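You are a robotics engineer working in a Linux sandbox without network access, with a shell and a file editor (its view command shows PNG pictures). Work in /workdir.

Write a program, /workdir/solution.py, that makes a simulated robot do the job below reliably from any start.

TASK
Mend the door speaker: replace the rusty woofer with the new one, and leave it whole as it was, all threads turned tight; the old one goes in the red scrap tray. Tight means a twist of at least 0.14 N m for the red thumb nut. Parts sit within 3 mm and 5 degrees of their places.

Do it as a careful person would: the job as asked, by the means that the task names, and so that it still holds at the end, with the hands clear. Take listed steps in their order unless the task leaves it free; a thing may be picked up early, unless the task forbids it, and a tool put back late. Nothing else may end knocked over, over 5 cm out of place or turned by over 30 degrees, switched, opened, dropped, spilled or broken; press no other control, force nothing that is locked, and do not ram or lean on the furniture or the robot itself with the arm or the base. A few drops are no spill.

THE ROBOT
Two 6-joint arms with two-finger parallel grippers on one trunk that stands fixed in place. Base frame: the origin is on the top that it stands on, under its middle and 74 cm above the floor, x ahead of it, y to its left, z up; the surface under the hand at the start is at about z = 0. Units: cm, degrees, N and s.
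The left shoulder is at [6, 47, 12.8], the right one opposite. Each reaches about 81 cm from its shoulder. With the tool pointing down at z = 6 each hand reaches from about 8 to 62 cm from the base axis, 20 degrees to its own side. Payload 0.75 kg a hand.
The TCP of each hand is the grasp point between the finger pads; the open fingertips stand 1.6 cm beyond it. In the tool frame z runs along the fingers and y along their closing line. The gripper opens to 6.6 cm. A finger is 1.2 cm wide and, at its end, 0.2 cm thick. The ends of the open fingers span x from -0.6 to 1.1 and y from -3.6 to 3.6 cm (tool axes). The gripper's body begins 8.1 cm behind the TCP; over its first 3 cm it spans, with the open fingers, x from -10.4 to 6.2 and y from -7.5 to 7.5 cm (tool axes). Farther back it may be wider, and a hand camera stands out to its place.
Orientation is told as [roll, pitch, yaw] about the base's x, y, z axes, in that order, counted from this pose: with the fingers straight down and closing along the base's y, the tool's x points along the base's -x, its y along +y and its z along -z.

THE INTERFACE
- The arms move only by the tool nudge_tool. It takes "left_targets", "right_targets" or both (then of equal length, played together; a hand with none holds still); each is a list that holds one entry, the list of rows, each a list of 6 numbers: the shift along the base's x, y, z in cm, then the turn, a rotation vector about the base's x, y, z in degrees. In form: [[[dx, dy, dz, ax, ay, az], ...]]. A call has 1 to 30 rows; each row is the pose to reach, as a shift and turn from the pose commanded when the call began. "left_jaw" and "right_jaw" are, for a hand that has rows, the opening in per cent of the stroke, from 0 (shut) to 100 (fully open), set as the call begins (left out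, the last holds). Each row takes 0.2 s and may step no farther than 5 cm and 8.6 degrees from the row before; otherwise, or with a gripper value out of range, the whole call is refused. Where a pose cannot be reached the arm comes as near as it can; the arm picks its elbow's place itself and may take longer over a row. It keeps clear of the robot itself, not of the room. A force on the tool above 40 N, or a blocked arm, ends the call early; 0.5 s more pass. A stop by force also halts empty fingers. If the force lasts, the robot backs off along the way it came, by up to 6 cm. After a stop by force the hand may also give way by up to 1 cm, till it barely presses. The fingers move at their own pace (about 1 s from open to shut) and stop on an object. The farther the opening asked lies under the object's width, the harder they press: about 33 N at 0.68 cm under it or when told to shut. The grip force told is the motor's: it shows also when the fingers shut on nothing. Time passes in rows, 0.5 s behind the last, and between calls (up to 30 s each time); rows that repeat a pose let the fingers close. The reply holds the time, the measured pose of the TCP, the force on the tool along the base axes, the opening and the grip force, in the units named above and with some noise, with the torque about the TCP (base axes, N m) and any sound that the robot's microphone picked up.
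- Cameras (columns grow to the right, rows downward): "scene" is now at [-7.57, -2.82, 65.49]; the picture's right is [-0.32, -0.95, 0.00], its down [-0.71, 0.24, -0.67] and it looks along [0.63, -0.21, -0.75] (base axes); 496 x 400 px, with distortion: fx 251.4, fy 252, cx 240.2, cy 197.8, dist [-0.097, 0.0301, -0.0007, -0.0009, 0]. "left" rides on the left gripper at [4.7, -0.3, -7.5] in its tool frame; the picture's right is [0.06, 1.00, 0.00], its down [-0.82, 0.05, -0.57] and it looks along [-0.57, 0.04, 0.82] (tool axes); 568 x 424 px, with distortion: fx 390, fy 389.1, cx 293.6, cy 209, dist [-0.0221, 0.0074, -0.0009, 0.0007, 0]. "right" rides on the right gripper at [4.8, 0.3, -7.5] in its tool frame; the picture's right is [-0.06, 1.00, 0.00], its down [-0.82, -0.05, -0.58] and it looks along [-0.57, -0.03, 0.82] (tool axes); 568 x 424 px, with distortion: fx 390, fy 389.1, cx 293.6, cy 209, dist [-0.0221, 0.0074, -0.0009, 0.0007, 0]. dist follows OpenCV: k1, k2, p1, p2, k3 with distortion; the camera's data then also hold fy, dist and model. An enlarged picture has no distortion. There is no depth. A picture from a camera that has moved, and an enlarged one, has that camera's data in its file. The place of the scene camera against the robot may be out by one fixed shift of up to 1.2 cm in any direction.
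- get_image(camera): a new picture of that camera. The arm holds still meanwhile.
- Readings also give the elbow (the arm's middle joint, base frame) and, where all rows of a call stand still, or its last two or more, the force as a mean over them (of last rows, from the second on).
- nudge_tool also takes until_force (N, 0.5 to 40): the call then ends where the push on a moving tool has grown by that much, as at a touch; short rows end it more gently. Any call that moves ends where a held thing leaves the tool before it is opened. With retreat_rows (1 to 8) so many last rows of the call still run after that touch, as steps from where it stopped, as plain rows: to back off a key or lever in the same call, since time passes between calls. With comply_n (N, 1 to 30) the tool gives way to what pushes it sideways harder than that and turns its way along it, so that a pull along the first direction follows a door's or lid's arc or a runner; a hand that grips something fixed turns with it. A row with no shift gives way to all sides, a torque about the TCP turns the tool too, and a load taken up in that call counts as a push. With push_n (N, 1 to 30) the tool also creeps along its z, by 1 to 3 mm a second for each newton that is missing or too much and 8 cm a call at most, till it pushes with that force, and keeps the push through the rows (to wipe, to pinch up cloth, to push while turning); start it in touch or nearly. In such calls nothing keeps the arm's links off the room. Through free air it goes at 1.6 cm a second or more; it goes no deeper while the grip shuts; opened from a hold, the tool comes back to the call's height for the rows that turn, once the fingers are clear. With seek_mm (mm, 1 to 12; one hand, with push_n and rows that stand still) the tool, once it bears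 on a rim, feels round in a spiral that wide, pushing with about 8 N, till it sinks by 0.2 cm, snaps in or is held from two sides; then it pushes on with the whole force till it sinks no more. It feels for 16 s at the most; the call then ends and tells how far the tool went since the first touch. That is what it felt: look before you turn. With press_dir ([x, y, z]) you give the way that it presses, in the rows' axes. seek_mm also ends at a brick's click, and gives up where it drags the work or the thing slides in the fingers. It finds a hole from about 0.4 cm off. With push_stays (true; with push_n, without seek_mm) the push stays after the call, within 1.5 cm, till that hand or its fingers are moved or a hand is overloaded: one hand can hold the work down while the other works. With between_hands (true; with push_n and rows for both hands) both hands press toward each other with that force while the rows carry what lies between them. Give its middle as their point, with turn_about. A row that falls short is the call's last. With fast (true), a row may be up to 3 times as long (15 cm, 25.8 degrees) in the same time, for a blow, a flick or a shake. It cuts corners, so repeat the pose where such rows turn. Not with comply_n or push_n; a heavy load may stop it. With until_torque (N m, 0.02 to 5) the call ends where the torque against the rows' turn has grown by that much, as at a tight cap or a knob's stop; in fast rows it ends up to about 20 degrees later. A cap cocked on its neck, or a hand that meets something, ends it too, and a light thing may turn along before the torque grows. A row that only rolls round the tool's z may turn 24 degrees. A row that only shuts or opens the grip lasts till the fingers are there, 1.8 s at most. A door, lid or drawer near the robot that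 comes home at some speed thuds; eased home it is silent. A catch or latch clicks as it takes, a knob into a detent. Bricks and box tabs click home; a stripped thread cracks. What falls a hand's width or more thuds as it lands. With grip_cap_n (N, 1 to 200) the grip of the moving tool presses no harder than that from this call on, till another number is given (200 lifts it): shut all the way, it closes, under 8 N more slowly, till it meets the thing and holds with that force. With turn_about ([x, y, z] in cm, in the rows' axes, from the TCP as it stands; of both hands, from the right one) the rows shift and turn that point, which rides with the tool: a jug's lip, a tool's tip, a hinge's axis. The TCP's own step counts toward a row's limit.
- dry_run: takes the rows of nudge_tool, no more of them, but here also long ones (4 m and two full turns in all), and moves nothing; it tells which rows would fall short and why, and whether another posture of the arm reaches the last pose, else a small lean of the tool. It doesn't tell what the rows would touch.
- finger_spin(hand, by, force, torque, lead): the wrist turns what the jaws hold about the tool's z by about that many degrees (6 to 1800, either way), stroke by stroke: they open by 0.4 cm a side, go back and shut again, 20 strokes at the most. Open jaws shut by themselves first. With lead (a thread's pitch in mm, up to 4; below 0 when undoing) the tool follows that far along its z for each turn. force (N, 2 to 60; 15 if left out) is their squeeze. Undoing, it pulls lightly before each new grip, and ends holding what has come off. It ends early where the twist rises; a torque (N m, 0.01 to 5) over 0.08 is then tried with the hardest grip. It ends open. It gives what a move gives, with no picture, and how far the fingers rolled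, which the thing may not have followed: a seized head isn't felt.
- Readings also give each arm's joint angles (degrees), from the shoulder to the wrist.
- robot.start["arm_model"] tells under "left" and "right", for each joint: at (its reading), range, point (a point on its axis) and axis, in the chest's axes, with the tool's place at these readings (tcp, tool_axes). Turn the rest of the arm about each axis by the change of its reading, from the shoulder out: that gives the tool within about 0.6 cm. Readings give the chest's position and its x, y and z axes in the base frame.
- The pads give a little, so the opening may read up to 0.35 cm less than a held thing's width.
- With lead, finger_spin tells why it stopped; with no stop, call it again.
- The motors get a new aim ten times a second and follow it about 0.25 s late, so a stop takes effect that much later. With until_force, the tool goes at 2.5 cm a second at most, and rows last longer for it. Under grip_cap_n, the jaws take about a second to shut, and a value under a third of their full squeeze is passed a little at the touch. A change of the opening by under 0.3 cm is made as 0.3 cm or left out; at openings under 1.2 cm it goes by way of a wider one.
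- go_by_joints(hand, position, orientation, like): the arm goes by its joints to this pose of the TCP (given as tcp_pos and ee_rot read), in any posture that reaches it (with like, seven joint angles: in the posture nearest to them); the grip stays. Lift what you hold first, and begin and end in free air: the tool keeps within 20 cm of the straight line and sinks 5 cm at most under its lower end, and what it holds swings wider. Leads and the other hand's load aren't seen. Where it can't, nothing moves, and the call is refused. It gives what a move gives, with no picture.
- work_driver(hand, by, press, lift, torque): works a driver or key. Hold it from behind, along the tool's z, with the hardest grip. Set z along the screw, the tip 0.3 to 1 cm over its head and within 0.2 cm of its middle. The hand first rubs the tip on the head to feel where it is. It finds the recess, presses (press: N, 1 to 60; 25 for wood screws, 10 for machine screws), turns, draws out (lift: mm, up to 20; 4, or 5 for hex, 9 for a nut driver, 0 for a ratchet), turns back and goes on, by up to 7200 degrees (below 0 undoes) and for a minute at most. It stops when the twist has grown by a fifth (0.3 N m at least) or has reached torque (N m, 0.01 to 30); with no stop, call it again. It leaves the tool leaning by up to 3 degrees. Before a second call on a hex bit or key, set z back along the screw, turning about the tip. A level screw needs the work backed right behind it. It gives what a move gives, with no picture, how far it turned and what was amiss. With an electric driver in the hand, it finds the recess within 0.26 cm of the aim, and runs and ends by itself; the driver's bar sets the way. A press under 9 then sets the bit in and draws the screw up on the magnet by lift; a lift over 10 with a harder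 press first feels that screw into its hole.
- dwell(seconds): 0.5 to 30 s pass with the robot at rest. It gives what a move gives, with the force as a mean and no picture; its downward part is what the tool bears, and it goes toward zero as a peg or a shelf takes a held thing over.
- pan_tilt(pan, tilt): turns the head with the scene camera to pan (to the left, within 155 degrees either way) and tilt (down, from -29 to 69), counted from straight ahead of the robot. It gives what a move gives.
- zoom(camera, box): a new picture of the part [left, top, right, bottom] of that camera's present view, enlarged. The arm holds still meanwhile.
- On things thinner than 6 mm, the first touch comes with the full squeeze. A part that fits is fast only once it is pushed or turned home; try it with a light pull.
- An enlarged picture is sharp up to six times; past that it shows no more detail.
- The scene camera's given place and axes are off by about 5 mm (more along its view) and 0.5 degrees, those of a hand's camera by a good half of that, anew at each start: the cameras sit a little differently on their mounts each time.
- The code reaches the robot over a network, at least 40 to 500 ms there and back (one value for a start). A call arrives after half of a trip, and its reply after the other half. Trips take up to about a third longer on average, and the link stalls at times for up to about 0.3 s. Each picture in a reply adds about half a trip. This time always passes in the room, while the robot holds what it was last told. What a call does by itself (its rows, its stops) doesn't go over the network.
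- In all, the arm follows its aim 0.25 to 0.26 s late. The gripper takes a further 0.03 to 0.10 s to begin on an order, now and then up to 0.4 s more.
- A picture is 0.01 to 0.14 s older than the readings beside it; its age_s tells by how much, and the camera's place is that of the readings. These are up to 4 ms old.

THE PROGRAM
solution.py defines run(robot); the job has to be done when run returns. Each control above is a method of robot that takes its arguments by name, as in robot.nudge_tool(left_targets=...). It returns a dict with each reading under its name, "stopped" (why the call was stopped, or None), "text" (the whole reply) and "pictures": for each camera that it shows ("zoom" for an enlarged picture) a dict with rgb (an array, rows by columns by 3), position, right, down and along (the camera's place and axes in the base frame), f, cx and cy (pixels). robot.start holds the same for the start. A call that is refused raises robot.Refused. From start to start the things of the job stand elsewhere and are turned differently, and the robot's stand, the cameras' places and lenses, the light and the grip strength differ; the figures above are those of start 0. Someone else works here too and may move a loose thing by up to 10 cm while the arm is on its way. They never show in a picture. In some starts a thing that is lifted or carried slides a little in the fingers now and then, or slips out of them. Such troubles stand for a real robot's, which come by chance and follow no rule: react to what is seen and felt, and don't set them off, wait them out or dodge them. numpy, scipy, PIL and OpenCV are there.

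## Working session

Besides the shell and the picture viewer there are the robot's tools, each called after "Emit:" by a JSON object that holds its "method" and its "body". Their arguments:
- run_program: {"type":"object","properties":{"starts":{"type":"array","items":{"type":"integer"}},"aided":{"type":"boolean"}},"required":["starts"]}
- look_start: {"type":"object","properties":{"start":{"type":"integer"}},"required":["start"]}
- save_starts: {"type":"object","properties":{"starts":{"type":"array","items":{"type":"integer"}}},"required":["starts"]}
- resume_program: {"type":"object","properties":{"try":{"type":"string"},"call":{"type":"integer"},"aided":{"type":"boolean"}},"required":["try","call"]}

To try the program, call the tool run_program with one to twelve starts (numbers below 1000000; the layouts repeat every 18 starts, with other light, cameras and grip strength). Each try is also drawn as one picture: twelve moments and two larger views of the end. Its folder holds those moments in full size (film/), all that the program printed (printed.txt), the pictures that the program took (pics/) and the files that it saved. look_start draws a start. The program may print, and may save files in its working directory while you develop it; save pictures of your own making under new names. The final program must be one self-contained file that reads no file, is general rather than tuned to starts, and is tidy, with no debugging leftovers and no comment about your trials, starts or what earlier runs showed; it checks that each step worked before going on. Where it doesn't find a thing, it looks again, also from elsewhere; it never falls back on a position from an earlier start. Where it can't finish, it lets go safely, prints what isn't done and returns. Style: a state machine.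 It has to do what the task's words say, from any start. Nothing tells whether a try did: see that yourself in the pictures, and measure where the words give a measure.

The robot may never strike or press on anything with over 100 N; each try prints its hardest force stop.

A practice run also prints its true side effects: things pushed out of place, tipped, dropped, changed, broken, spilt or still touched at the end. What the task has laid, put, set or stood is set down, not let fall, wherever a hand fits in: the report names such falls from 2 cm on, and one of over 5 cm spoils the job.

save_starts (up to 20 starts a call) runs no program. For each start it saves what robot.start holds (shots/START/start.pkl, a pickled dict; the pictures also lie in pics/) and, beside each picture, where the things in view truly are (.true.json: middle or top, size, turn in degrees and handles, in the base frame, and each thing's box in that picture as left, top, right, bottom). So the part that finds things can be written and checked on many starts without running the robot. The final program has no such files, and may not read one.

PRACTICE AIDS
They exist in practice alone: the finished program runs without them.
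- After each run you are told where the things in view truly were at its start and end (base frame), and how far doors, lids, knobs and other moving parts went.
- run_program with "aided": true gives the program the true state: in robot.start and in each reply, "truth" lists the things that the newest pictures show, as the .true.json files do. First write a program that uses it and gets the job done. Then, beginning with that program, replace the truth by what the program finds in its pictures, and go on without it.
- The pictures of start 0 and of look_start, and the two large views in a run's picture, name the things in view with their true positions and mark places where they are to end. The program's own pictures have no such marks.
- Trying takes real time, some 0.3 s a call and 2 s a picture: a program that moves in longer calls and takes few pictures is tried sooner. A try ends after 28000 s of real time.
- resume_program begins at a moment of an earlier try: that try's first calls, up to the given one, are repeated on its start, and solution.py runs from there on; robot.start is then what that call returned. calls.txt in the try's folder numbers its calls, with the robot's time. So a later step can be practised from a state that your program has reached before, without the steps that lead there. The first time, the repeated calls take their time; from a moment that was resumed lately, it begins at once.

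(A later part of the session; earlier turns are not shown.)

```bash
cd /workdir; cat src/d_arm.py src/e_belief.py
```

```text
# ---------------------------------------------------------------- arms

class Trouble(Exception):
    """A step cannot be done."""


class Arm:
    """One arm: its readings, its joint model with the estimated offsets, and its moves.

    Goals are true poses of the tool. A joint sags under gravity and starts to move only when its
    command has crossed its friction band, so the command is tracked and led by that much.
    """
    JOINTS = [0, 1, 3, 4, 5, 6]
    SAG = np.array([0, 1.7, 0.75, 0.8, 0.8, 0])         # per cm that a degree lowers the TCP
    BAND = np.array([0.13, 0.08, 0.4, 0.11, 0.2, 0.18])
    DRAG = np.array([0, 1.3, 0, 0, 0, 0])               # more band, likewise per cm

    def __init__(self, robot, side):
        self.robot, self.side = robot, side
        self.hand = side + ' hand'
        model = robot.start['arm_model'][side]
        self.zero, self.limits, self.points, self.axes = (
            np.array(model[key])[self.JOINTS] for key in ('at', 'range', 'point', 'axis'))
        self.tip = frame(model['tcp'], Rotation.from_matrix(np.transpose(model['tool_axes'])).as_matrix())
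        self.chest = frame(robot.start['chest position'], np.transpose(robot.start['chest axes']))
        self.shoulder = put(self.chest, self.points[1])
        self.offsets, self.play, self.travel, self.read = np.zeros(6), np.eye(4), 0.0, None
        self.note(robot.start)
        self.rebase()

    def chain(self, q):
        """The tool's pose at these joint angles, and what a degree of each joint does to it."""
        T, screws = self.chest, []
        for point, axis, angle in zip(self.points, self.axes, q - self.zero):
            screws.append((put(T, point), T[:3, :3] @ axis))
            R = turn(axis * angle)
            T = T @ frame(point - R @ point, R)
        T = T @ self.tip
        points, axes = np.transpose(screws, (1, 0, 2))
        return T, np.vstack([np.radians(np.cross(axes, T[:3, 3] - points)).T, axes.T])

    def note(self, reply):
        side = self.side
        R = Rotation.from_euler('xyz', reply[side + '_ee_rot'], degrees=True).as_matrix()
        self.q = np.array(reply[side + '_joint angles'])[self.JOINTS]
        self.width = reply[side + '_grip_width']
        self.squeeze = reply[side + '_finger_force']
        self.force = np.array(reply[side + '_wrist_force'])
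        self.torque = reply[side + '_wrist_torque'][2]
        self.update(frame(reply[side + '_tcp_pos'], R) @ DOWN)

    def update(self, read):
        """Takes a new read pose; it is finer than the joint readings, so these are fitted to it."""
        T, J = self.chain(self.q)
        self.q = self.q + solve(J.T @ J + 1e-4 * np.eye(6), J.T @ gap(read, T))
        if self.read is not None:
            moved = gap(read, self.read)
            self.travel += norm(moved[:3]) + norm(moved[3:]) / 4
        self.read = read

    def slack(self, q):
        """Each joint's sag and half the width of its friction band."""
        lever, heavy = -self.chain(q)[1][2], self.squeeze > 10 and 5 < self.width < 6
        return lever * (self.SAG + 0.45 * heavy), self.BAND + self.DRAG * np.abs(lever)

    def relaxed(self):
        """The command that leaves every joint in the middle of its friction band."""
        return self.chain(self.q - self.slack(self.q)[0])[0]

    def rebase(self):
        """Starts the track of the command afresh, where the robot has set it by itself."""
        self.command, self.vague, self.heading = self.relaxed(), np.ones(6), np.zeros(6)

    def tool(self):
        return self.chain(self.q + self.offsets)[0] @ self.play

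    def solve_for(self, goal, q):
        """The joint angles nearest to q that give this pose, or None."""
        for _ in range(40):
            T, J = self.chain(q)
            miss = gap(goal, T)
            if norm(miss) < 1e-3:
                return q
            step = solve(J.T @ J + 1e-4 * np.eye(6), J.T @ miss)
            q = q + step / max(1, np.abs(step).max() / 25)
        return None

    def joints_for(self, goal, margin=2):
        """The joint readings that put the tool at the goal, or None if it is out of reach."""
        q = self.solve_for(goal @ inv(self.play), self.q + self.offsets)
        if q is None:
            return None
        q = (q - self.offsets + 180) % 360 - 180
        return q if ((q > self.limits[:, 0] + margin) & (q < self.limits[:, 1] - margin)).all() else None

    def change_for(self, goal):
        q = self.joints_for(goal)
        if q is None:
            raise Trouble(f'the {self.side} arm cannot reach {goal[:3, 3].round(1)}')
        return q - self.q

    def follow(self, poses, jaw=None, **options):
        """Commands these poses one after the other; False if the robot stops short."""
        options[self.side + '_targets'] = [[gap(T, self.command).tolist() for T in poses]]
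        if jaw is not None:
            options[self.side + '_jaw'] = float(np.clip(jaw / 0.066, 0, 100))
        self.reply = self.robot.nudge_tool(**options)
        self.note(self.reply)
        self.command = poses[-1]
        if self.reply['stopped'] or 'push_n' in options:
            self.rebase()
        return not self.reply['stopped']

    def drive(self, change, speed=12.0, rest=1, **options):
        """Changes the joints by so much, with the TCP on a straight line."""
        first, goal = self.q, self.q + change
        start = self.chain(first)[0][:3, 3]
        way = self.chain(goal)[0][:3, 3] - start
        swing = max(norm(self.chain(q)[1][3:] @ change) for q in (first, goal))
        n = int(np.ceil(max(7.5 * norm(way) / speed, swing / 4.2, np.abs(change).max() / 5, 1)))
        sag, band = self.slack(first)
        lead = self.solve_for(self.command, first) - first + sag
        bias, lead = (lead - self.heading * band).clip(-0.4, 0.4), lead.clip(-band, band)
        passed, heading, poses = first, np.zeros(6), []
        for t in np.arange(1, n + 1) / n:
            t = t * t * (3 - 2 * t)
            between = first + t * change
            q = self.solve_for(frame(start + t * way, self.chain(between)[0][:3, :3]), between)
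            q = between if q is None else q
            moved, (sag, band) = np.abs(q - passed) > 0.03, self.slack(q)
            heading, passed = np.where(moved, np.sign(q - passed), heading), np.where(moved, q, passed)
            lead = np.where(heading, heading * band + bias * (heading == self.heading), lead)
            poses.append(self.chain(q + lead - sag)[0])
        poses += poses[-1:] * rest
        if not all(self.follow(poses[i:i + 30], **options) for i in range(0, len(poses), 30)):
            return False
        self.heading = np.where(heading, heading, self.heading)
        self.vague += 0.04 ** 2
        spread, aim = self.vague + 0.25 ** 2, goal + lead - sag
        gain = (heading * (self.q - first) > 0.4) * self.vague / spread
        error = (self.q + heading * band - sag - aim).clip(-2 * np.sqrt(spread), 2 * np.sqrt(spread))
        self.command, self.vague = self.chain(aim + gain * error)[0], self.vague * (1 - gain)
        return True

    def move(self, goal, **options):
        return self.drive(self.change_for(goal), **options)

    def settle(self, goal, within=0.05, tries=8):
        """Creeps onto the goal. Shoulder and elbow stick most, so small errors are left to the wrist."""
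        weights = np.array([20, 20, 6, 1, 1, 1])
        for _ in range(tries):
            miss = gap(goal, self.tool())
            if norm(miss[:3] * weights[:3]) < 20 * within and norm(miss[3:]) < 0.8:
                return True
            J, free = self.chain(self.q + self.offsets)[1], np.ones(6)
            change = solve(J, miss)
            for joint, least in ((1, 0.45), (2, 0.22)):
                if abs(change[joint]) < least:
                    free[joint] = 0
                    change = np.linalg.lstsq(J * free * weights[:, None], miss * weights, rcond=None)[0]
            self.drive(0.9 * change, speed=5)
        return False

    def roll(self, angle, step=23.6, rise=0.0, **options):
        """Turns the last joint alone, clockwise for a positive angle, while the tool rises by so much."""
        n, start, self.heading = int(np.ceil(abs(angle) / step)), self.relaxed(), np.zeros(6)
        poses = [raised(start @ flat(0, 0, 0, t * angle), t * rise) for t in np.r_[np.linspace(0, 1, n + 1), 1]]
        return self.follow(poses, **options)

    def relax(self):
        self.heading = np.zeros(6)
        self.follow([self.relaxed()])

    def press(self, force, rows, **options):
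        self.follow([self.command] * rows, push_n=force, press_dir=[0, 0, -1], **options)

    def jaws(self, opening, **options):
        self.follow([self.command] * 2, jaw=opening, **options)
        return self.width


# ---------------------------------------------------------------- where things are

def lying(shift, spin):
    """Doubt about a thing that stands on something level."""
    return np.array([shift, shift, 0.02, 0.05, 0.05, spin])


class Belief:
    """Cameras, hands and things as a tree of frames, with the joint covariance of their errors."""
    PLAY = np.array([0.06, 0.06, 0.06, 0.15, 0.15, 0.15])
    ENOUGH = 0.55            # share of a thing's edge points that must lie on edges

    def __init__(self, robot, arms):
        self.robot, self.arms = robot, arms
        self.joints = {side + ' joints': arm for side, arm in arms.items()}
        names = ['scene', *arms, *self.joints, *(arm.hand for arm in arms.values()), *SHAPES]
        self.slot = {name: slice(6 * i, 6 * i + 6) for i, name in enumerate(names)}
        self.cov = np.zeros((6 * len(names),) * 2)
        self.parent, self.rest = {}, {}
        told = {name: View(name, picture).told for name, picture in robot.start['pictures'].items()}
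        self.scene_told = told['scene']
        self.mounts = {side: inv(arm.read) @ told[side] for side, arm in arms.items()}
        self.place('scene', None, told['scene'], (0.7, 0.7, 0.9, 0.5, 0.5, 0.5))
        for side, arm in arms.items():
            self.place(side + ' joints', None, np.eye(4), (1.2, 1.2, 1.2, 3.5, 3.5, 4.5))
            self.place(arm.hand, side + ' joints', np.eye(4), self.PLAY)
            self.place(side, arm.hand, self.mounts[side], (0.2, 0.2, 0.45, 0.3, 0.3, 0.3))

    # The filter

    def place(self, name, parent, pose, doubt):
        """Starts a frame afresh at a pose in its parent."""
        self.parent[name], self.rest[name] = parent, pose
        self.cov[self.slot[name]] = self.cov[:, self.slot[name]] = 0
        self.loosen(name, doubt)

    def hand_over(self, name, parent, doubt):
        """Lets a thing ride on another frame from now on."""
        self.place(name, parent, inv(self.pose(parent)) @ self.pose(name), doubt)

    def loosen(self, name, doubt):
        self.cov[self.slot[name], self.slot[name]] += np.diag(np.square(doubt))

    def pose(self, name):
        if name is None:
            return np.eye(4)
        if name in self.joints:
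            return self.joints[name].chain(self.joints[name].q + self.joints[name].offsets)[0]
        return self.pose(self.parent[name]) @ self.rest[name]

    def sway(self, name):
        """How each error in the filter moves a frame, as a twist about the base."""
        H = np.zeros((6, len(self.cov)))
        while name is not None:
            T = self.pose(name)
            if name in self.joints:
                arm = self.joints[name]
                H[:, self.slot[name]] = adjoint(frame(T[:3, 3])) @ arm.chain(arm.q + arm.offsets)[1]
            else:
                H[:, self.slot[name]] = adjoint(T)
            name = self.parent[name]
        return H

    def relative(self, name, other):
        return adjoint(inv(self.pose(name))) @ (self.sway(name) - self.sway(other))

    def absorb(self, H, fit, distance, rough=1):
        """Kalman update with a fit, whose weight is capped by what the shapes are true to."""
        floor = np.diag(np.r_[[0.015 + 0.0012 * distance] * 3, [0.12] * 3] ** 2) * rough ** 2
        gain = self.cov @ H.T @ inv(np.eye(6) + fit.weight @ (H @ self.cov @ H.T + floor))
        change = gain @ fit.pull
        self.cov -= gain @ fit.weight @ H @ self.cov
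        self.cov = (self.cov + self.cov.T) / 2
        for name in self.rest:
            if name in self.joints:
                self.joints[name].offsets += change[self.slot[name]]
            else:
                self.rest[name] = self.rest[name] @ twist(change[self.slot[name]])
        for arm in self.arms.values():
            arm.play = self.rest[arm.hand]

    def age(self, arm):
        """What the joint model does not explain of a hand's pose changes as the arm moves."""
        kept, slot = np.exp(-0.03 - arm.travel / 15), self.slot[arm.hand]
        self.rest[arm.hand] = arm.play = twist(kept * gap(arm.play, np.eye(4)))
        self.cov[slot] *= kept
        self.cov[:, slot] *= kept
        self.loosen(arm.hand, self.PLAY * np.sqrt(1 - kept ** 2))
        arm.travel = 0.0

    # Looking

    def picture(self, camera, name=None, half=None):
        """A picture; with a name, one enlarged to half cm on either side of that thing."""
        view = View(camera, self.robot.get_image(camera=camera)['pictures'][camera])
        if camera in self.arms:
            self.arms[camera].update(view.told @ inv(self.mounts[camera]))
        for arm in self.arms.values():
            self.age(arm)
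        view.aim = np.eye(4)
        if name is None:
            return view
        spot = put(inv(self.pose(camera)), self.pose(name)[:3, 3])
        extent = view.size / 2 * np.clip(2 * half * view.focal[0] / spot[2] / view.size[0], 1 / 6, 1)
        middle = view.pixel(spot).clip(extent, view.size - extent)
        corners = [int(v) for v in np.r_[middle - extent, middle + extent]]
        near = View(camera, self.robot.zoom(camera=camera, box=corners)['pictures']['zoom'])
        near.aim = inv(view.told) @ near.told
        return near

    def known(self):
        return [name for name in SHAPES if name in self.rest]

    def family(self, name):
        """A thing and those that sit fast on it."""
        return [name] + [n for n in self.known() if self.parent[n] == name]

    def parts(self, view, name, also=()):
        """What is fitted for a thing or a hand, and what may hide it, in the camera."""
        back, mine, others = inv(self.pose(view.camera) @ view.aim), [], []
        for arm in self.arms.values():
            T = back @ arm.tool()
            shapes, into = (FINGERS, mine) if name == arm.hand else (FINGER_HULLS, others)
            into += [(WRIST_HULL, T)] + [(shapes[k], T @ flat(0, k * arm.width / 2, 0)) for k in BOTH]
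        family = list(dict.fromkeys([*self.family(name), *also])) if name in SHAPES else []
        mine += [(SHAPES[n], back @ self.pose(n)) for n in family]
        return mine, others + [(SHAPES[n], back @ self.pose(n)) for n in self.known() if n not in family]

    def see(self, view, name, slack=None):
        """Fits a thing where it is believed to be and, with slack, also near there. True if it shows."""
        mine, others = self.parts(view, name)
        H = self.relative(name, view.camera)
        cov = H @ self.cov @ H.T
        fit = view.fit(mine, others, cov)
        if slack is not None and fit.share < 0.9:
            wide = view.fit(mine, others, cov + np.diag(np.square(slack)))
            if wide.share >= self.ENOUGH and wide.hits > 1.08 * fit.hits + 3:
                self.loosen(name, slack)
                fit = wide
        if fit.share >= self.ENOUGH:
            self.absorb(H, fit, norm(mine[0][1][:3, 3]))
        return fit.share >= self.ENOUGH

    def glimpse(self, view, name, slack):
        """A thing's pose in this picture if it may have moved by slack, or None; the belief stays."""
        H = self.relative(name, view.camera)
        fit = view.fit(*self.parts(view, name), H @ self.cov @ H.T + np.diag(np.square(slack)))
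        return self.pose(name) @ twist(fit.change) if fit.share >= self.ENOUGH else None

    def align(self, view):
        """Fits all things as one, for a camera whose place is still too vague to tell them apart."""
        mine, others = self.parts(view, 'baffle', self.known())
        H = self.relative('baffle', view.camera)
        fit = max((view.fit(mine, others, H @ self.cov @ H.T) for _ in range(3)), key=lambda fit: fit.hits)
        if fit.share >= self.ENOUGH:
            self.absorb(H, fit, norm(mine[0][1][:3, 3]), rough=5)
        return fit.share >= self.ENOUGH

    def corners(self, name):
        return put(self.pose(name), CORNERS[name])

    def distance(self, name, points, outline=np.zeros((1, 2))):
        """How far an outline about each of the points stays from a thing, seen from above."""
        return outside((rim(self.corners(name))[:, None] - outline).reshape(-1, 2), points)

    def floor(self, points, name):
        """The height of what a thing would stand on at these points."""
        height = np.zeros(len(points))
        for below, top in (('board', BOARD_TOP), ('tray', 0.4), ('baffle', BAFFLE_TOP)):
            if below == name:
                break
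            if below in self.rest:
                height[self.distance(below, points) < 0] = self.pose(below)[2, 3] + top
        return height

    def search(self, view, name, centre, radius, stance=np.eye(4)):
        """Looks for a thing on any level surface within radius of centre. True if it is found."""
        before = self.parent.get(name), self.rest.get(name), self.cov.copy()
        size = np.abs(CORNERS[name][:, :2]).max()
        spacing = np.clip(min(size / 7, radius / 8), 0.4, 2.5)
        line = np.arange(-radius, radius + 0.01, spacing)
        spots = np.array([(x, y, 0) for x in line for y in line if np.hypot(x, y) <= radius]) + (*centre[:2], 0)
        spots[:, 2] = self.floor(spots, name)
        yaws = np.linspace(0, 180, int(np.pi * size / spacing), endpoint=False) if size > 2 else [0]
        shifts = (spots - (*centre[:2], BOARD_TOP)) @ (self.pose(view.camera) @ view.aim)[:3, :3]
        scores, doubt = [], lying(spacing, 90 / len(yaws) if size > 2 else 0)
        for yaw in yaws:
            self.place(name, None, flat(*centre[:2], BOARD_TOP, yaw) @ stance, doubt)
            scores.append(view.sweep(*self.parts(view, name), shifts, spacing))
        scores, found = np.array(scores), []
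        for _ in range(4):
            i, j = np.unravel_index(scores.argmax(), scores.shape)
            turned = np.abs((np.array(yaws) - yaws[i] + 90) % 180 - 90)
            scores[np.ix_(turned < 20, norm(spots - spots[j], axis=1) < 3 * spacing)] = 0
            self.place(name, None, flat(*spots[j], yaws[i]) @ stance, doubt)
            H = self.relative(name, view.camera)
            fit = view.fit(*self.parts(view, name), H @ self.cov @ H.T)
            found.append((fit.hits * fit.share * (fit.share >= self.ENOUGH), self.rest[name]))
        score, pose = max(found, key=lambda pair: pair[0])
        self.place(name, None, pose, doubt)
        if score and self.see(view, name):
            return True
        self.parent[name], self.rest[name], self.cov = before
        if self.rest[name] is None:
            del self.rest[name]
        return False
```

```bash
cd /workdir; cat src/f_job.py src/g_job.py
```

```text
# ---------------------------------------------------------------- handling

NUTS = ('right nut', 'left nut')
SEATS = {'cover': flat(0, 0, BAFFLE_TOP),
         'rusty woofer': flat(0, 0, BAFFLE_TOP),
         'new woofer': flat(0, 0, BAFFLE_TOP),
         'right nut': flat(STUD, 0, BAFFLE_TOP + FLANGE),
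         'left nut': flat(-STUD, 0, BAFFLE_TOP + FLANGE)}
FIRM = np.zeros(6)
NUDGED = lying(0.6, 4)
TAKEN = np.array([0.15, 0.15, 0.12, 1.5, 1.5, 1.5])
SLIPPED = np.array([0.4, 0.4, 0.4, 6, 6, 4])
LIFTED = np.array([0.15, 0.15, 0.3, 1, 2, 1])
WRIST = 165               # the last joint's swing to either side

Grip = namedtuple('Grip', 'height yaw opening width force')


def grip_for(name):
    """The TCP's height and turn on a thing, the opening to come with, the width then held, the squeeze."""
    if name == 'cover':
        return Grip(7.9, 0, 4.0, 1.35, 200)
    return Grip(2.7, 0, 3.2, 2.05, 20) if name in NUTS else Grip(4.4, 90, 6.6, 5.4, 200)


class Lost(Trouble):
    """A thing is not where it was believed to be."""

    def __init__(self, name):
        super().__init__(f'the {name} is not where it was')
        self.name = name


class Handling:
    """Looking at, taking, carrying and setting down the things of the job."""

    def __init__(self, robot):
        self.robot = robot
        self.left, self.right = Arm(robot, 'left'), Arm(robot, 'right')
        self.world = Belief(robot, {'left': self.left, 'right': self.right})
        self.pose = self.world.pose

    def held(self, arm):
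        return next((name for name in self.world.known() if self.world.parent[name] == arm.hand), None)

    def check_hold(self, arm):
        name = self.held(arm)
        if name and arm.width < grip_for(name).width - 0.9:
            self.world.hand_over(name, None, SLIPPED)
            raise Lost(name)

    def go(self, arm, goal, **options):
        arm.move(goal, **options)
        self.check_hold(arm)

    def hop(self, arm, goal, **options):
        """Goes over what lies on the way, no higher than needed."""
        world, here, load = self.world, arm.tool(), self.held(arm)
        way, q, change = goal[:3, 3] - here[:3, 3], arm.q + arm.offsets, arm.change_for(goal)
        if norm(way[:2]) > 1.5 or np.abs(change[3:]).max() > 25:
            steps = np.linspace(0, 1, 31)
            poses = [frame(here[:3, 3] + t * way, arm.chain(q + t * change)[0][:3, :3]) for t in steps]
            body = put(inv(here), world.corners(load)) if load else np.c_[disc(4.5, n=12), np.full(12, FINGERTIP)]
            swept = np.vstack([body @ T[:3, :3].T for T in poses[::5]])
            spots, tops = np.array([T[:3, 3] for T in poses]), np.zeros(len(steps))
            for name in set(world.known()) - {load}:
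                near = world.distance(name, spots, rim(swept)) < 1.5
                tops[near] = np.maximum(tops[near], world.corners(name)[:, 2].max())
            needed = np.maximum(tops - swept[:, 2].min() + (1.3 if load else 2.0), spots[:, 2])
            for i in crest(needed):
                if needed[i] > spots[i, 2] + 0.3:
                    self.go(arm, raised(poses[i], needed[i] - spots[i, 2]), **options)
        self.go(arm, goal, **options)

    def retire(self, arm):
        """Takes an arm aside, where it hides nothing and is out of the other's way."""
        x, y, z = arm.shoulder
        aside = flat(x + 21, y - 5 * np.sign(y), z + 16) @ DOWN
        if norm(gap(aside, arm.tool())[:3]) > 4:
            self.hop(arm, aside)

    def vantage(self, arm, point, yaw, height):
        """An upright tool pose, within reach, from which the hand's camera looks at the point."""
        goal = flat(*point, yaw) @ flat(4.75 - 0.6 * (height + 7.5), 0, height) @ DOWN
        while norm(goal[:2, 3] - arm.shoulder[:2]) > 30 and arm.joints_for(goal, 12) is None:
            goal[:2, 3] += unit(arm.shoulder[:2] - goal[:2, 3])
        return goal

    def look(self, arm, *names):
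        """Takes a picture with the hand's camera; True if the first of the things shows."""
        view = self.world.picture(arm.side)
        return [self.world.see(view, name, SLIPPED if name == self.held(arm) else NUDGED) for name in names][0]

    def free_spot(self, name, yaw, near, arms):
        """The pose nearest to a point where a thing stands level and clear of all else, within the arms' reach."""
        world, board = self.world, self.pose('board')
        outline = rim(put(flat(0, 0, 0, yaw), CORNERS[name]))
        spots = np.array([(x, y, 0.0) for x in np.arange(6, board[0, 3] + 6, 0.5) for y in np.arange(-45, 30, 0.5)])
        on_board = world.distance('board', (spots[:, None, :2] + outline).reshape(-1, 2)).reshape(len(spots), -1)
        on_board = on_board.max(1) < -0.4
        free = on_board | (world.distance('board', spots, outline) > 1.0)
        for other in set(world.known()) - {name, 'board'}:
            free &= world.distance(other, spots, outline) > 1.8
        for foot, radius in ((np.zeros(3), 7), (self.left.shoulder, 12), (self.right.shoulder, 12)):
            free &= outside((disc(radius, *foot[:2])[:, None] - outline).reshape(-1, 2), spots) > 0
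        cost = 0.3 * norm(spots[:, :2] - near[:2], axis=1)
        for arm in arms:
            reach = norm(spots[:, :2] - arm.shoulder[:2], axis=1)
            free &= (reach > 24) & (reach < 57)
            cost += (reach - 50).clip(0) ** 2 / 4
        if not free.any():
            raise Trouble(f'there is no room for the {name}')
        best = np.where(free, cost, np.inf).argmin()
        return flat(*spots[best, :2], board[2, 3] + BOARD_TOP * on_board[best], yaw)

    def grip_on(self, arm, name, yaw):
        """The tool's pose in a thing's frame: of the turns that suit the thing, the one nearest to yaw."""
        grip = grip_for(name)
        off = yaw - yaw_of(self.pose(name)) - grip.yaw
        return flat(0, 0, grip.height, grip.yaw + (off if name in NUTS else 180 * round(off / 180))) @ DOWN

    def reach_for(self, arm, name, grip, *also):
        """Brings the open fingers round a thing, looking at it on the way down."""
        lead = self.world.parent[name] or name
        self.hop(arm, raised(self.pose(name) @ grip, 5), jaw=grip_for(name).opening)
        for height in (2.4, 0):
            if not self.look(arm, lead, *also):
                raise Lost(lead)
            goal = raised(self.pose(name) @ grip, height)
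            if norm(gap(goal, arm.tool())[:2]) > 0.35:
                arm.settle(raised(goal, arm.tool()[2, 3] - goal[2, 3]), 0.2, 3)
            arm.move(raised(goal, 0.25), speed=5)
        arm.settle(goal, 0.08)

    def pinch(self, arm, name, force=None):
        grip = grip_for(name)
        if abs(arm.jaws(0, grip_cap_n=force or grip.force) - grip.width) > 0.4:
            arm.jaws(grip.opening)
            self.go(arm, raised(arm.tool(), 5))
            raise Lost(name)

    def grasp(self, arm, name):
        """Shuts the fingers; the thing rides with the hand from then on."""
        self.pinch(arm, name)
        self.world.hand_over(name, arm.hand, TAKEN)

    def bring(self, arm, pose):
        """The tool's pose that puts what it holds at this pose."""
        return pose @ inv(self.world.rest[self.held(arm)])

    def release(self, arm, pose, parent=None):
        """Opens the fingers on a thing that stands level near this pose, and draws the hand up."""
        name = self.held(arm)
        here = self.pose(name)
        self.world.place(name, None, flat(*here[:2, 3], pose[2, 3], yaw_of(here)), lying(0.3, 2))
        if parent:
            self.world.hand_over(name, parent, lying(0.2, 1.5))
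        arm.relax()
        arm.jaws(min(arm.width + 0.5, 6.6))
        arm.jaws(grip_for(name).opening)
        self.go(arm, raised(arm.tool(), 4.5), speed=6)

    def set_down(self, arm, pose, ground='board'):
        """Carries what the hand holds to a free spot and stands it there."""
        name = self.held(arm)
        self.hop(arm, self.bring(arm, raised(pose, 1.3)), speed=8)
        self.look(arm, name, ground)
        self.go(arm, self.bring(arm, raised(pose, 0.3)), speed=3)
        self.go(arm, self.bring(arm, raised(pose, -0.2)), speed=2)
        self.release(arm, pose)
        if not self.look(arm, name):
            raise Lost(name)

    def gained(self, name, view):
        """How far a held thing shows above its seat, even if the baffle has come along with it."""
        self.world.see(view, name, SLIPPED)
        baffle = self.world.glimpse(view, 'baffle', LIFTED)
        return 0 if baffle is None else (inv(baffle @ SEATS[name]) @ self.pose(name))[2, 3]

    def seat_of(self, name):
        """Where a thing belongs on the baffle, turned the way that is nearest to how it is now."""
        seat = self.pose('baffle') @ SEATS[name]
        off = yaw_of(inv(seat) @ self.pose(name))
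        return seat @ flat(0, 0, 0, off if name in NUTS else 180 * round(off / 180))

    def height(self, name):
        return (inv(self.seat_of(name)) @ self.pose(name))[2, 3]

    def over(self, name, height):
        """The right hand's pose that holds a thing so high over its seat."""
        return self.bring(self.right, raised(self.seat_of(name), height))

    def wound(self, nut, wrist):
        """The right hand's grip on a nut, with the last joint at about this angle."""
        x, y = self.pose(nut)[:2, 3] - self.right.shoulder[:2]
        return self.grip_on(self.right, nut, np.degrees(np.arctan2(y, x)) - wrist)

    def centre(self, nut, within):
        grip = self.grip_on(self.right, nut, yaw_of(self.right.tool() @ DOWN))
        self.right.settle(self.pose(nut) @ grip, within, 4)

    def wind_back(self, nut, wrist):
        """Turns the open fingers round a nut on its stud, and centres them on it."""
        self.right.jaws(grip_for(nut).opening)
        self.centre(nut, 0.2)
        self.right.roll(wrist - self.right.q[5])
        self.world.loosen('baffle', lying(0.05, 0.3))
        if not self.look(self.right, 'baffle'):
            raise Lost('baffle')
        self.centre(nut, 0.1)

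    def screw(self, nut, wrist, **options):
        """Turns the gripped nut until the last joint is at this angle; True if the twist stops it sooner."""
        world, right, before = self.world, self.right, self.right.q[5]
        through = right.roll(wrist - before, rise=(before - wrist) / 360 * PITCH, **options)
        height = world.rest[nut][2, 3] - SEATS[nut][2, 3] + (before - right.q[5]) / 360 * PITCH
        world.place(nut, 'baffle', raised(SEATS[nut], np.clip(height, 0, THREAD)), (0.02, 0.02, 0.1, 0, 0, 0))
        return not through


def crest(heights):
    """The indices at which a string, drawn taut over the heights, bends; with both ends."""
    bends = [0]
    while bends[-1] < len(heights) - 1:
        i = bends[-1]
        slopes = (heights[i + 1:] - heights[i]) / np.arange(1, len(heights) - i)
        bends.append(i + 1 + np.flatnonzero(slopes > slopes.max() - 1e-3)[-1])
    return bends


# ---------------------------------------------------------------- the job

class Job(Handling):
    """The states. Each does one step, checks it and names the next."""

    def survey(self):
        world = self.world
        self.retire(self.left)
        self.retire(self.right)
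        if not world.search(world.picture('scene'), 'board', (33, -10), 22):
            raise Trouble('the work board is not to be seen')
        view, middle = world.picture('scene', 'board', 44), self.pose('board')[:3, 3]
        world.see(view, 'board')
        world.place('baffle', None, np.eye(4), FIRM)
        world.place('cover', 'baffle', SEATS['cover'], FIRM)
        for name in ('baffle', 'tray', 'new woofer'):
            if not world.search(view, name, middle, 40):
                raise Trouble(f'the {name} is not to be seen')
        if self.pose('baffle')[1, 0] > 0:
            world.place('baffle', None, self.pose('baffle') @ flat(0, 0, 0, 180), NUDGED)
        world.see(world.picture('scene', 'baffle', 17), 'baffle', NUDGED)
        world.search(world.picture('scene', 'new woofer', 12), 'new woofer', self.pose('new woofer')[:3, 3], 1.3)
        for name in ('rusty woofer', *NUTS):
            world.place(name, 'baffle', SEATS[name], FIRM)
        return 'calibrate'

    def calibrate(self):
        """Learns from the fingers where each hand's camera sits, and from the speaker how each arm is off."""
        world = self.world
        for arm, shift, stops in ((self.right, 0, ((0, 24), (60, 20), (-60, 18))),
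                                  (self.left, -8, ((-75, 24), (-30, 18)))):
            for opening in (3.6, 6.6):
                arm.jaws(opening)
                world.see(world.picture(arm.side), arm.hand)
            aligned = False
            for yaw, height in stops:
                self.hop(arm, self.vantage(arm, put(self.pose('baffle'), (shift, 0, 4)), yaw, height))
                view = world.picture(arm.side)
                aligned = aligned or world.align(view)
                for name in ('baffle', 'board', 'new woofer') if aligned else ():
                    world.see(view, name)
            if not aligned:
                raise Trouble(f'the {arm.side} hand does not see the speaker')
            if arm is self.right:
                self.retire(arm)
        return 'fetch'

    def fetch(self):
        """The left hand stands the new woofer where the right one reaches it."""
        left, name = self.left, 'new woofer'
        self.reach_for(left, name, self.grip_on(left, name, -30), 'board')
        self.grasp(left, name)
        self.go(left, raised(left.tool(), 1.5), speed=5)
        self.look(left, name)
        yaw = yaw_of(self.pose(name)) - yaw_of(left.tool() @ DOWN)
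        self.set_down(left, self.free_spot(name, yaw, put(self.pose('baffle'), (-15, 0, 0)), (left, self.right)))
        return 'uncover'

    def ledge(self):
        """The left hand's pose with its shut fingertips on the baffle's left ledge, leaning outwards."""
        return self.pose('baffle') @ frame((-9.9, 0, BAFFLE_TOP + 0.2), turn((0, -30, 0)) @ turn((0, 0, 180))) \
            @ DOWN @ flat(-0.38, 0, -FINGERTIP)

    def uncover(self):
        """The left hand holds the baffle down while the right one pulls the cover off."""
        world, left, right = self.world, self.left, self.right
        self.hop(left, self.ledge() @ flat(0, 0, -14), jaw=6.6)
        left.move(self.ledge() @ flat(0, 0, -4))
        if not self.look(left, 'baffle'):
            raise Lost('baffle')
        left.move(self.ledge() @ flat(0, 0, -1.5), jaw=0, speed=5, rest=4)
        left.settle(self.ledge() @ flat(0, 0, -1.2), 0.1)
        self.reach_for(right, 'cover', flat(-1.0, 0, grip_for('cover').height) @ DOWN)
        left.move(raised(self.ledge(), 0.3), speed=3)
        left.press(20, 13, push_stays=True)
        self.grasp(right, 'cover')
        low = right.tool()[2, 3]
        for _ in range(6):
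            right.follow([raised(right.command, z) for z in (0.4, 0.8, 1.2, 1.2)])
            self.check_hold(right)
            if right.tool()[2, 3] > low + 1.2:
                break
        left.move(self.ledge() @ flat(0, 0, -10), speed=8)
        self.look(right, 'cover')
        world.see(world.picture('scene', 'baffle', 17), 'baffle', NUDGED)
        self.retire(left)
        return 'park cover'

    def park_cover(self):
        baffle = self.pose('baffle')
        self.set_down(self.right, self.free_spot('cover', yaw_of(baffle), put(baffle, (8, 0, 0)), (self.right,)))
        return 'undo'

    def undo(self):
        """Unscrews a nut stroke by stroke, until it can be lifted off its stud, and stands it beside the woofer."""
        world, right = self.world, self.right
        nut = next((nut for nut in NUTS if world.parent[nut] == 'baffle'), None)
        if nut is None:
            return 'scrap'
        self.reach_for(right, nut, self.wound(nut, 150))
        for stroke in range(14):
            self.wind_back(nut, WRIST)
            self.pinch(right, nut)
            self.screw(nut, -WRIST)
            if stroke < 7 or stroke % 2 == 0:
                continue
            low, rest = right.tool(), world.rest[nut]
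            world.hand_over(nut, right.hand, TAKEN)
            self.go(right, raised(low, 0.6), speed=2)
            if self.gained(nut, world.picture('right')) > THREAD + 0.25:
                break
            right.move(low, speed=2)
            world.place(nut, 'baffle', rest, FIRM)
        else:
            raise Trouble(f'the {nut} does not come off')
        self.go(right, raised(right.tool(), 0.8), speed=2)
        spot = put(self.pose('baffle'), (SEATS[nut][0, 3], 4.7, BAFFLE_TOP))
        right.roll(-140 - right.q[5])
        self.set_down(right, flat(*spot, yaw_of(self.pose(nut))), 'baffle')
        return 'undo'

    def scrap(self):
        world, right, name = self.world, self.right, 'rusty woofer'
        self.reach_for(right, name, self.grip_on(right, name, 0))
        self.grasp(right, name)
        self.go(right, raised(right.tool(), 2.2), speed=2)
        if self.gained(name, world.picture('right')) < 1.2:
            raise Trouble('the rusty woofer does not come off its studs')
        self.set_down(right, self.pose('tray') @ flat(0, 0, 0.4, yaw_of(inv(self.pose('tray')) @ self.pose(name))), 'tray')
        return 'seat'
```

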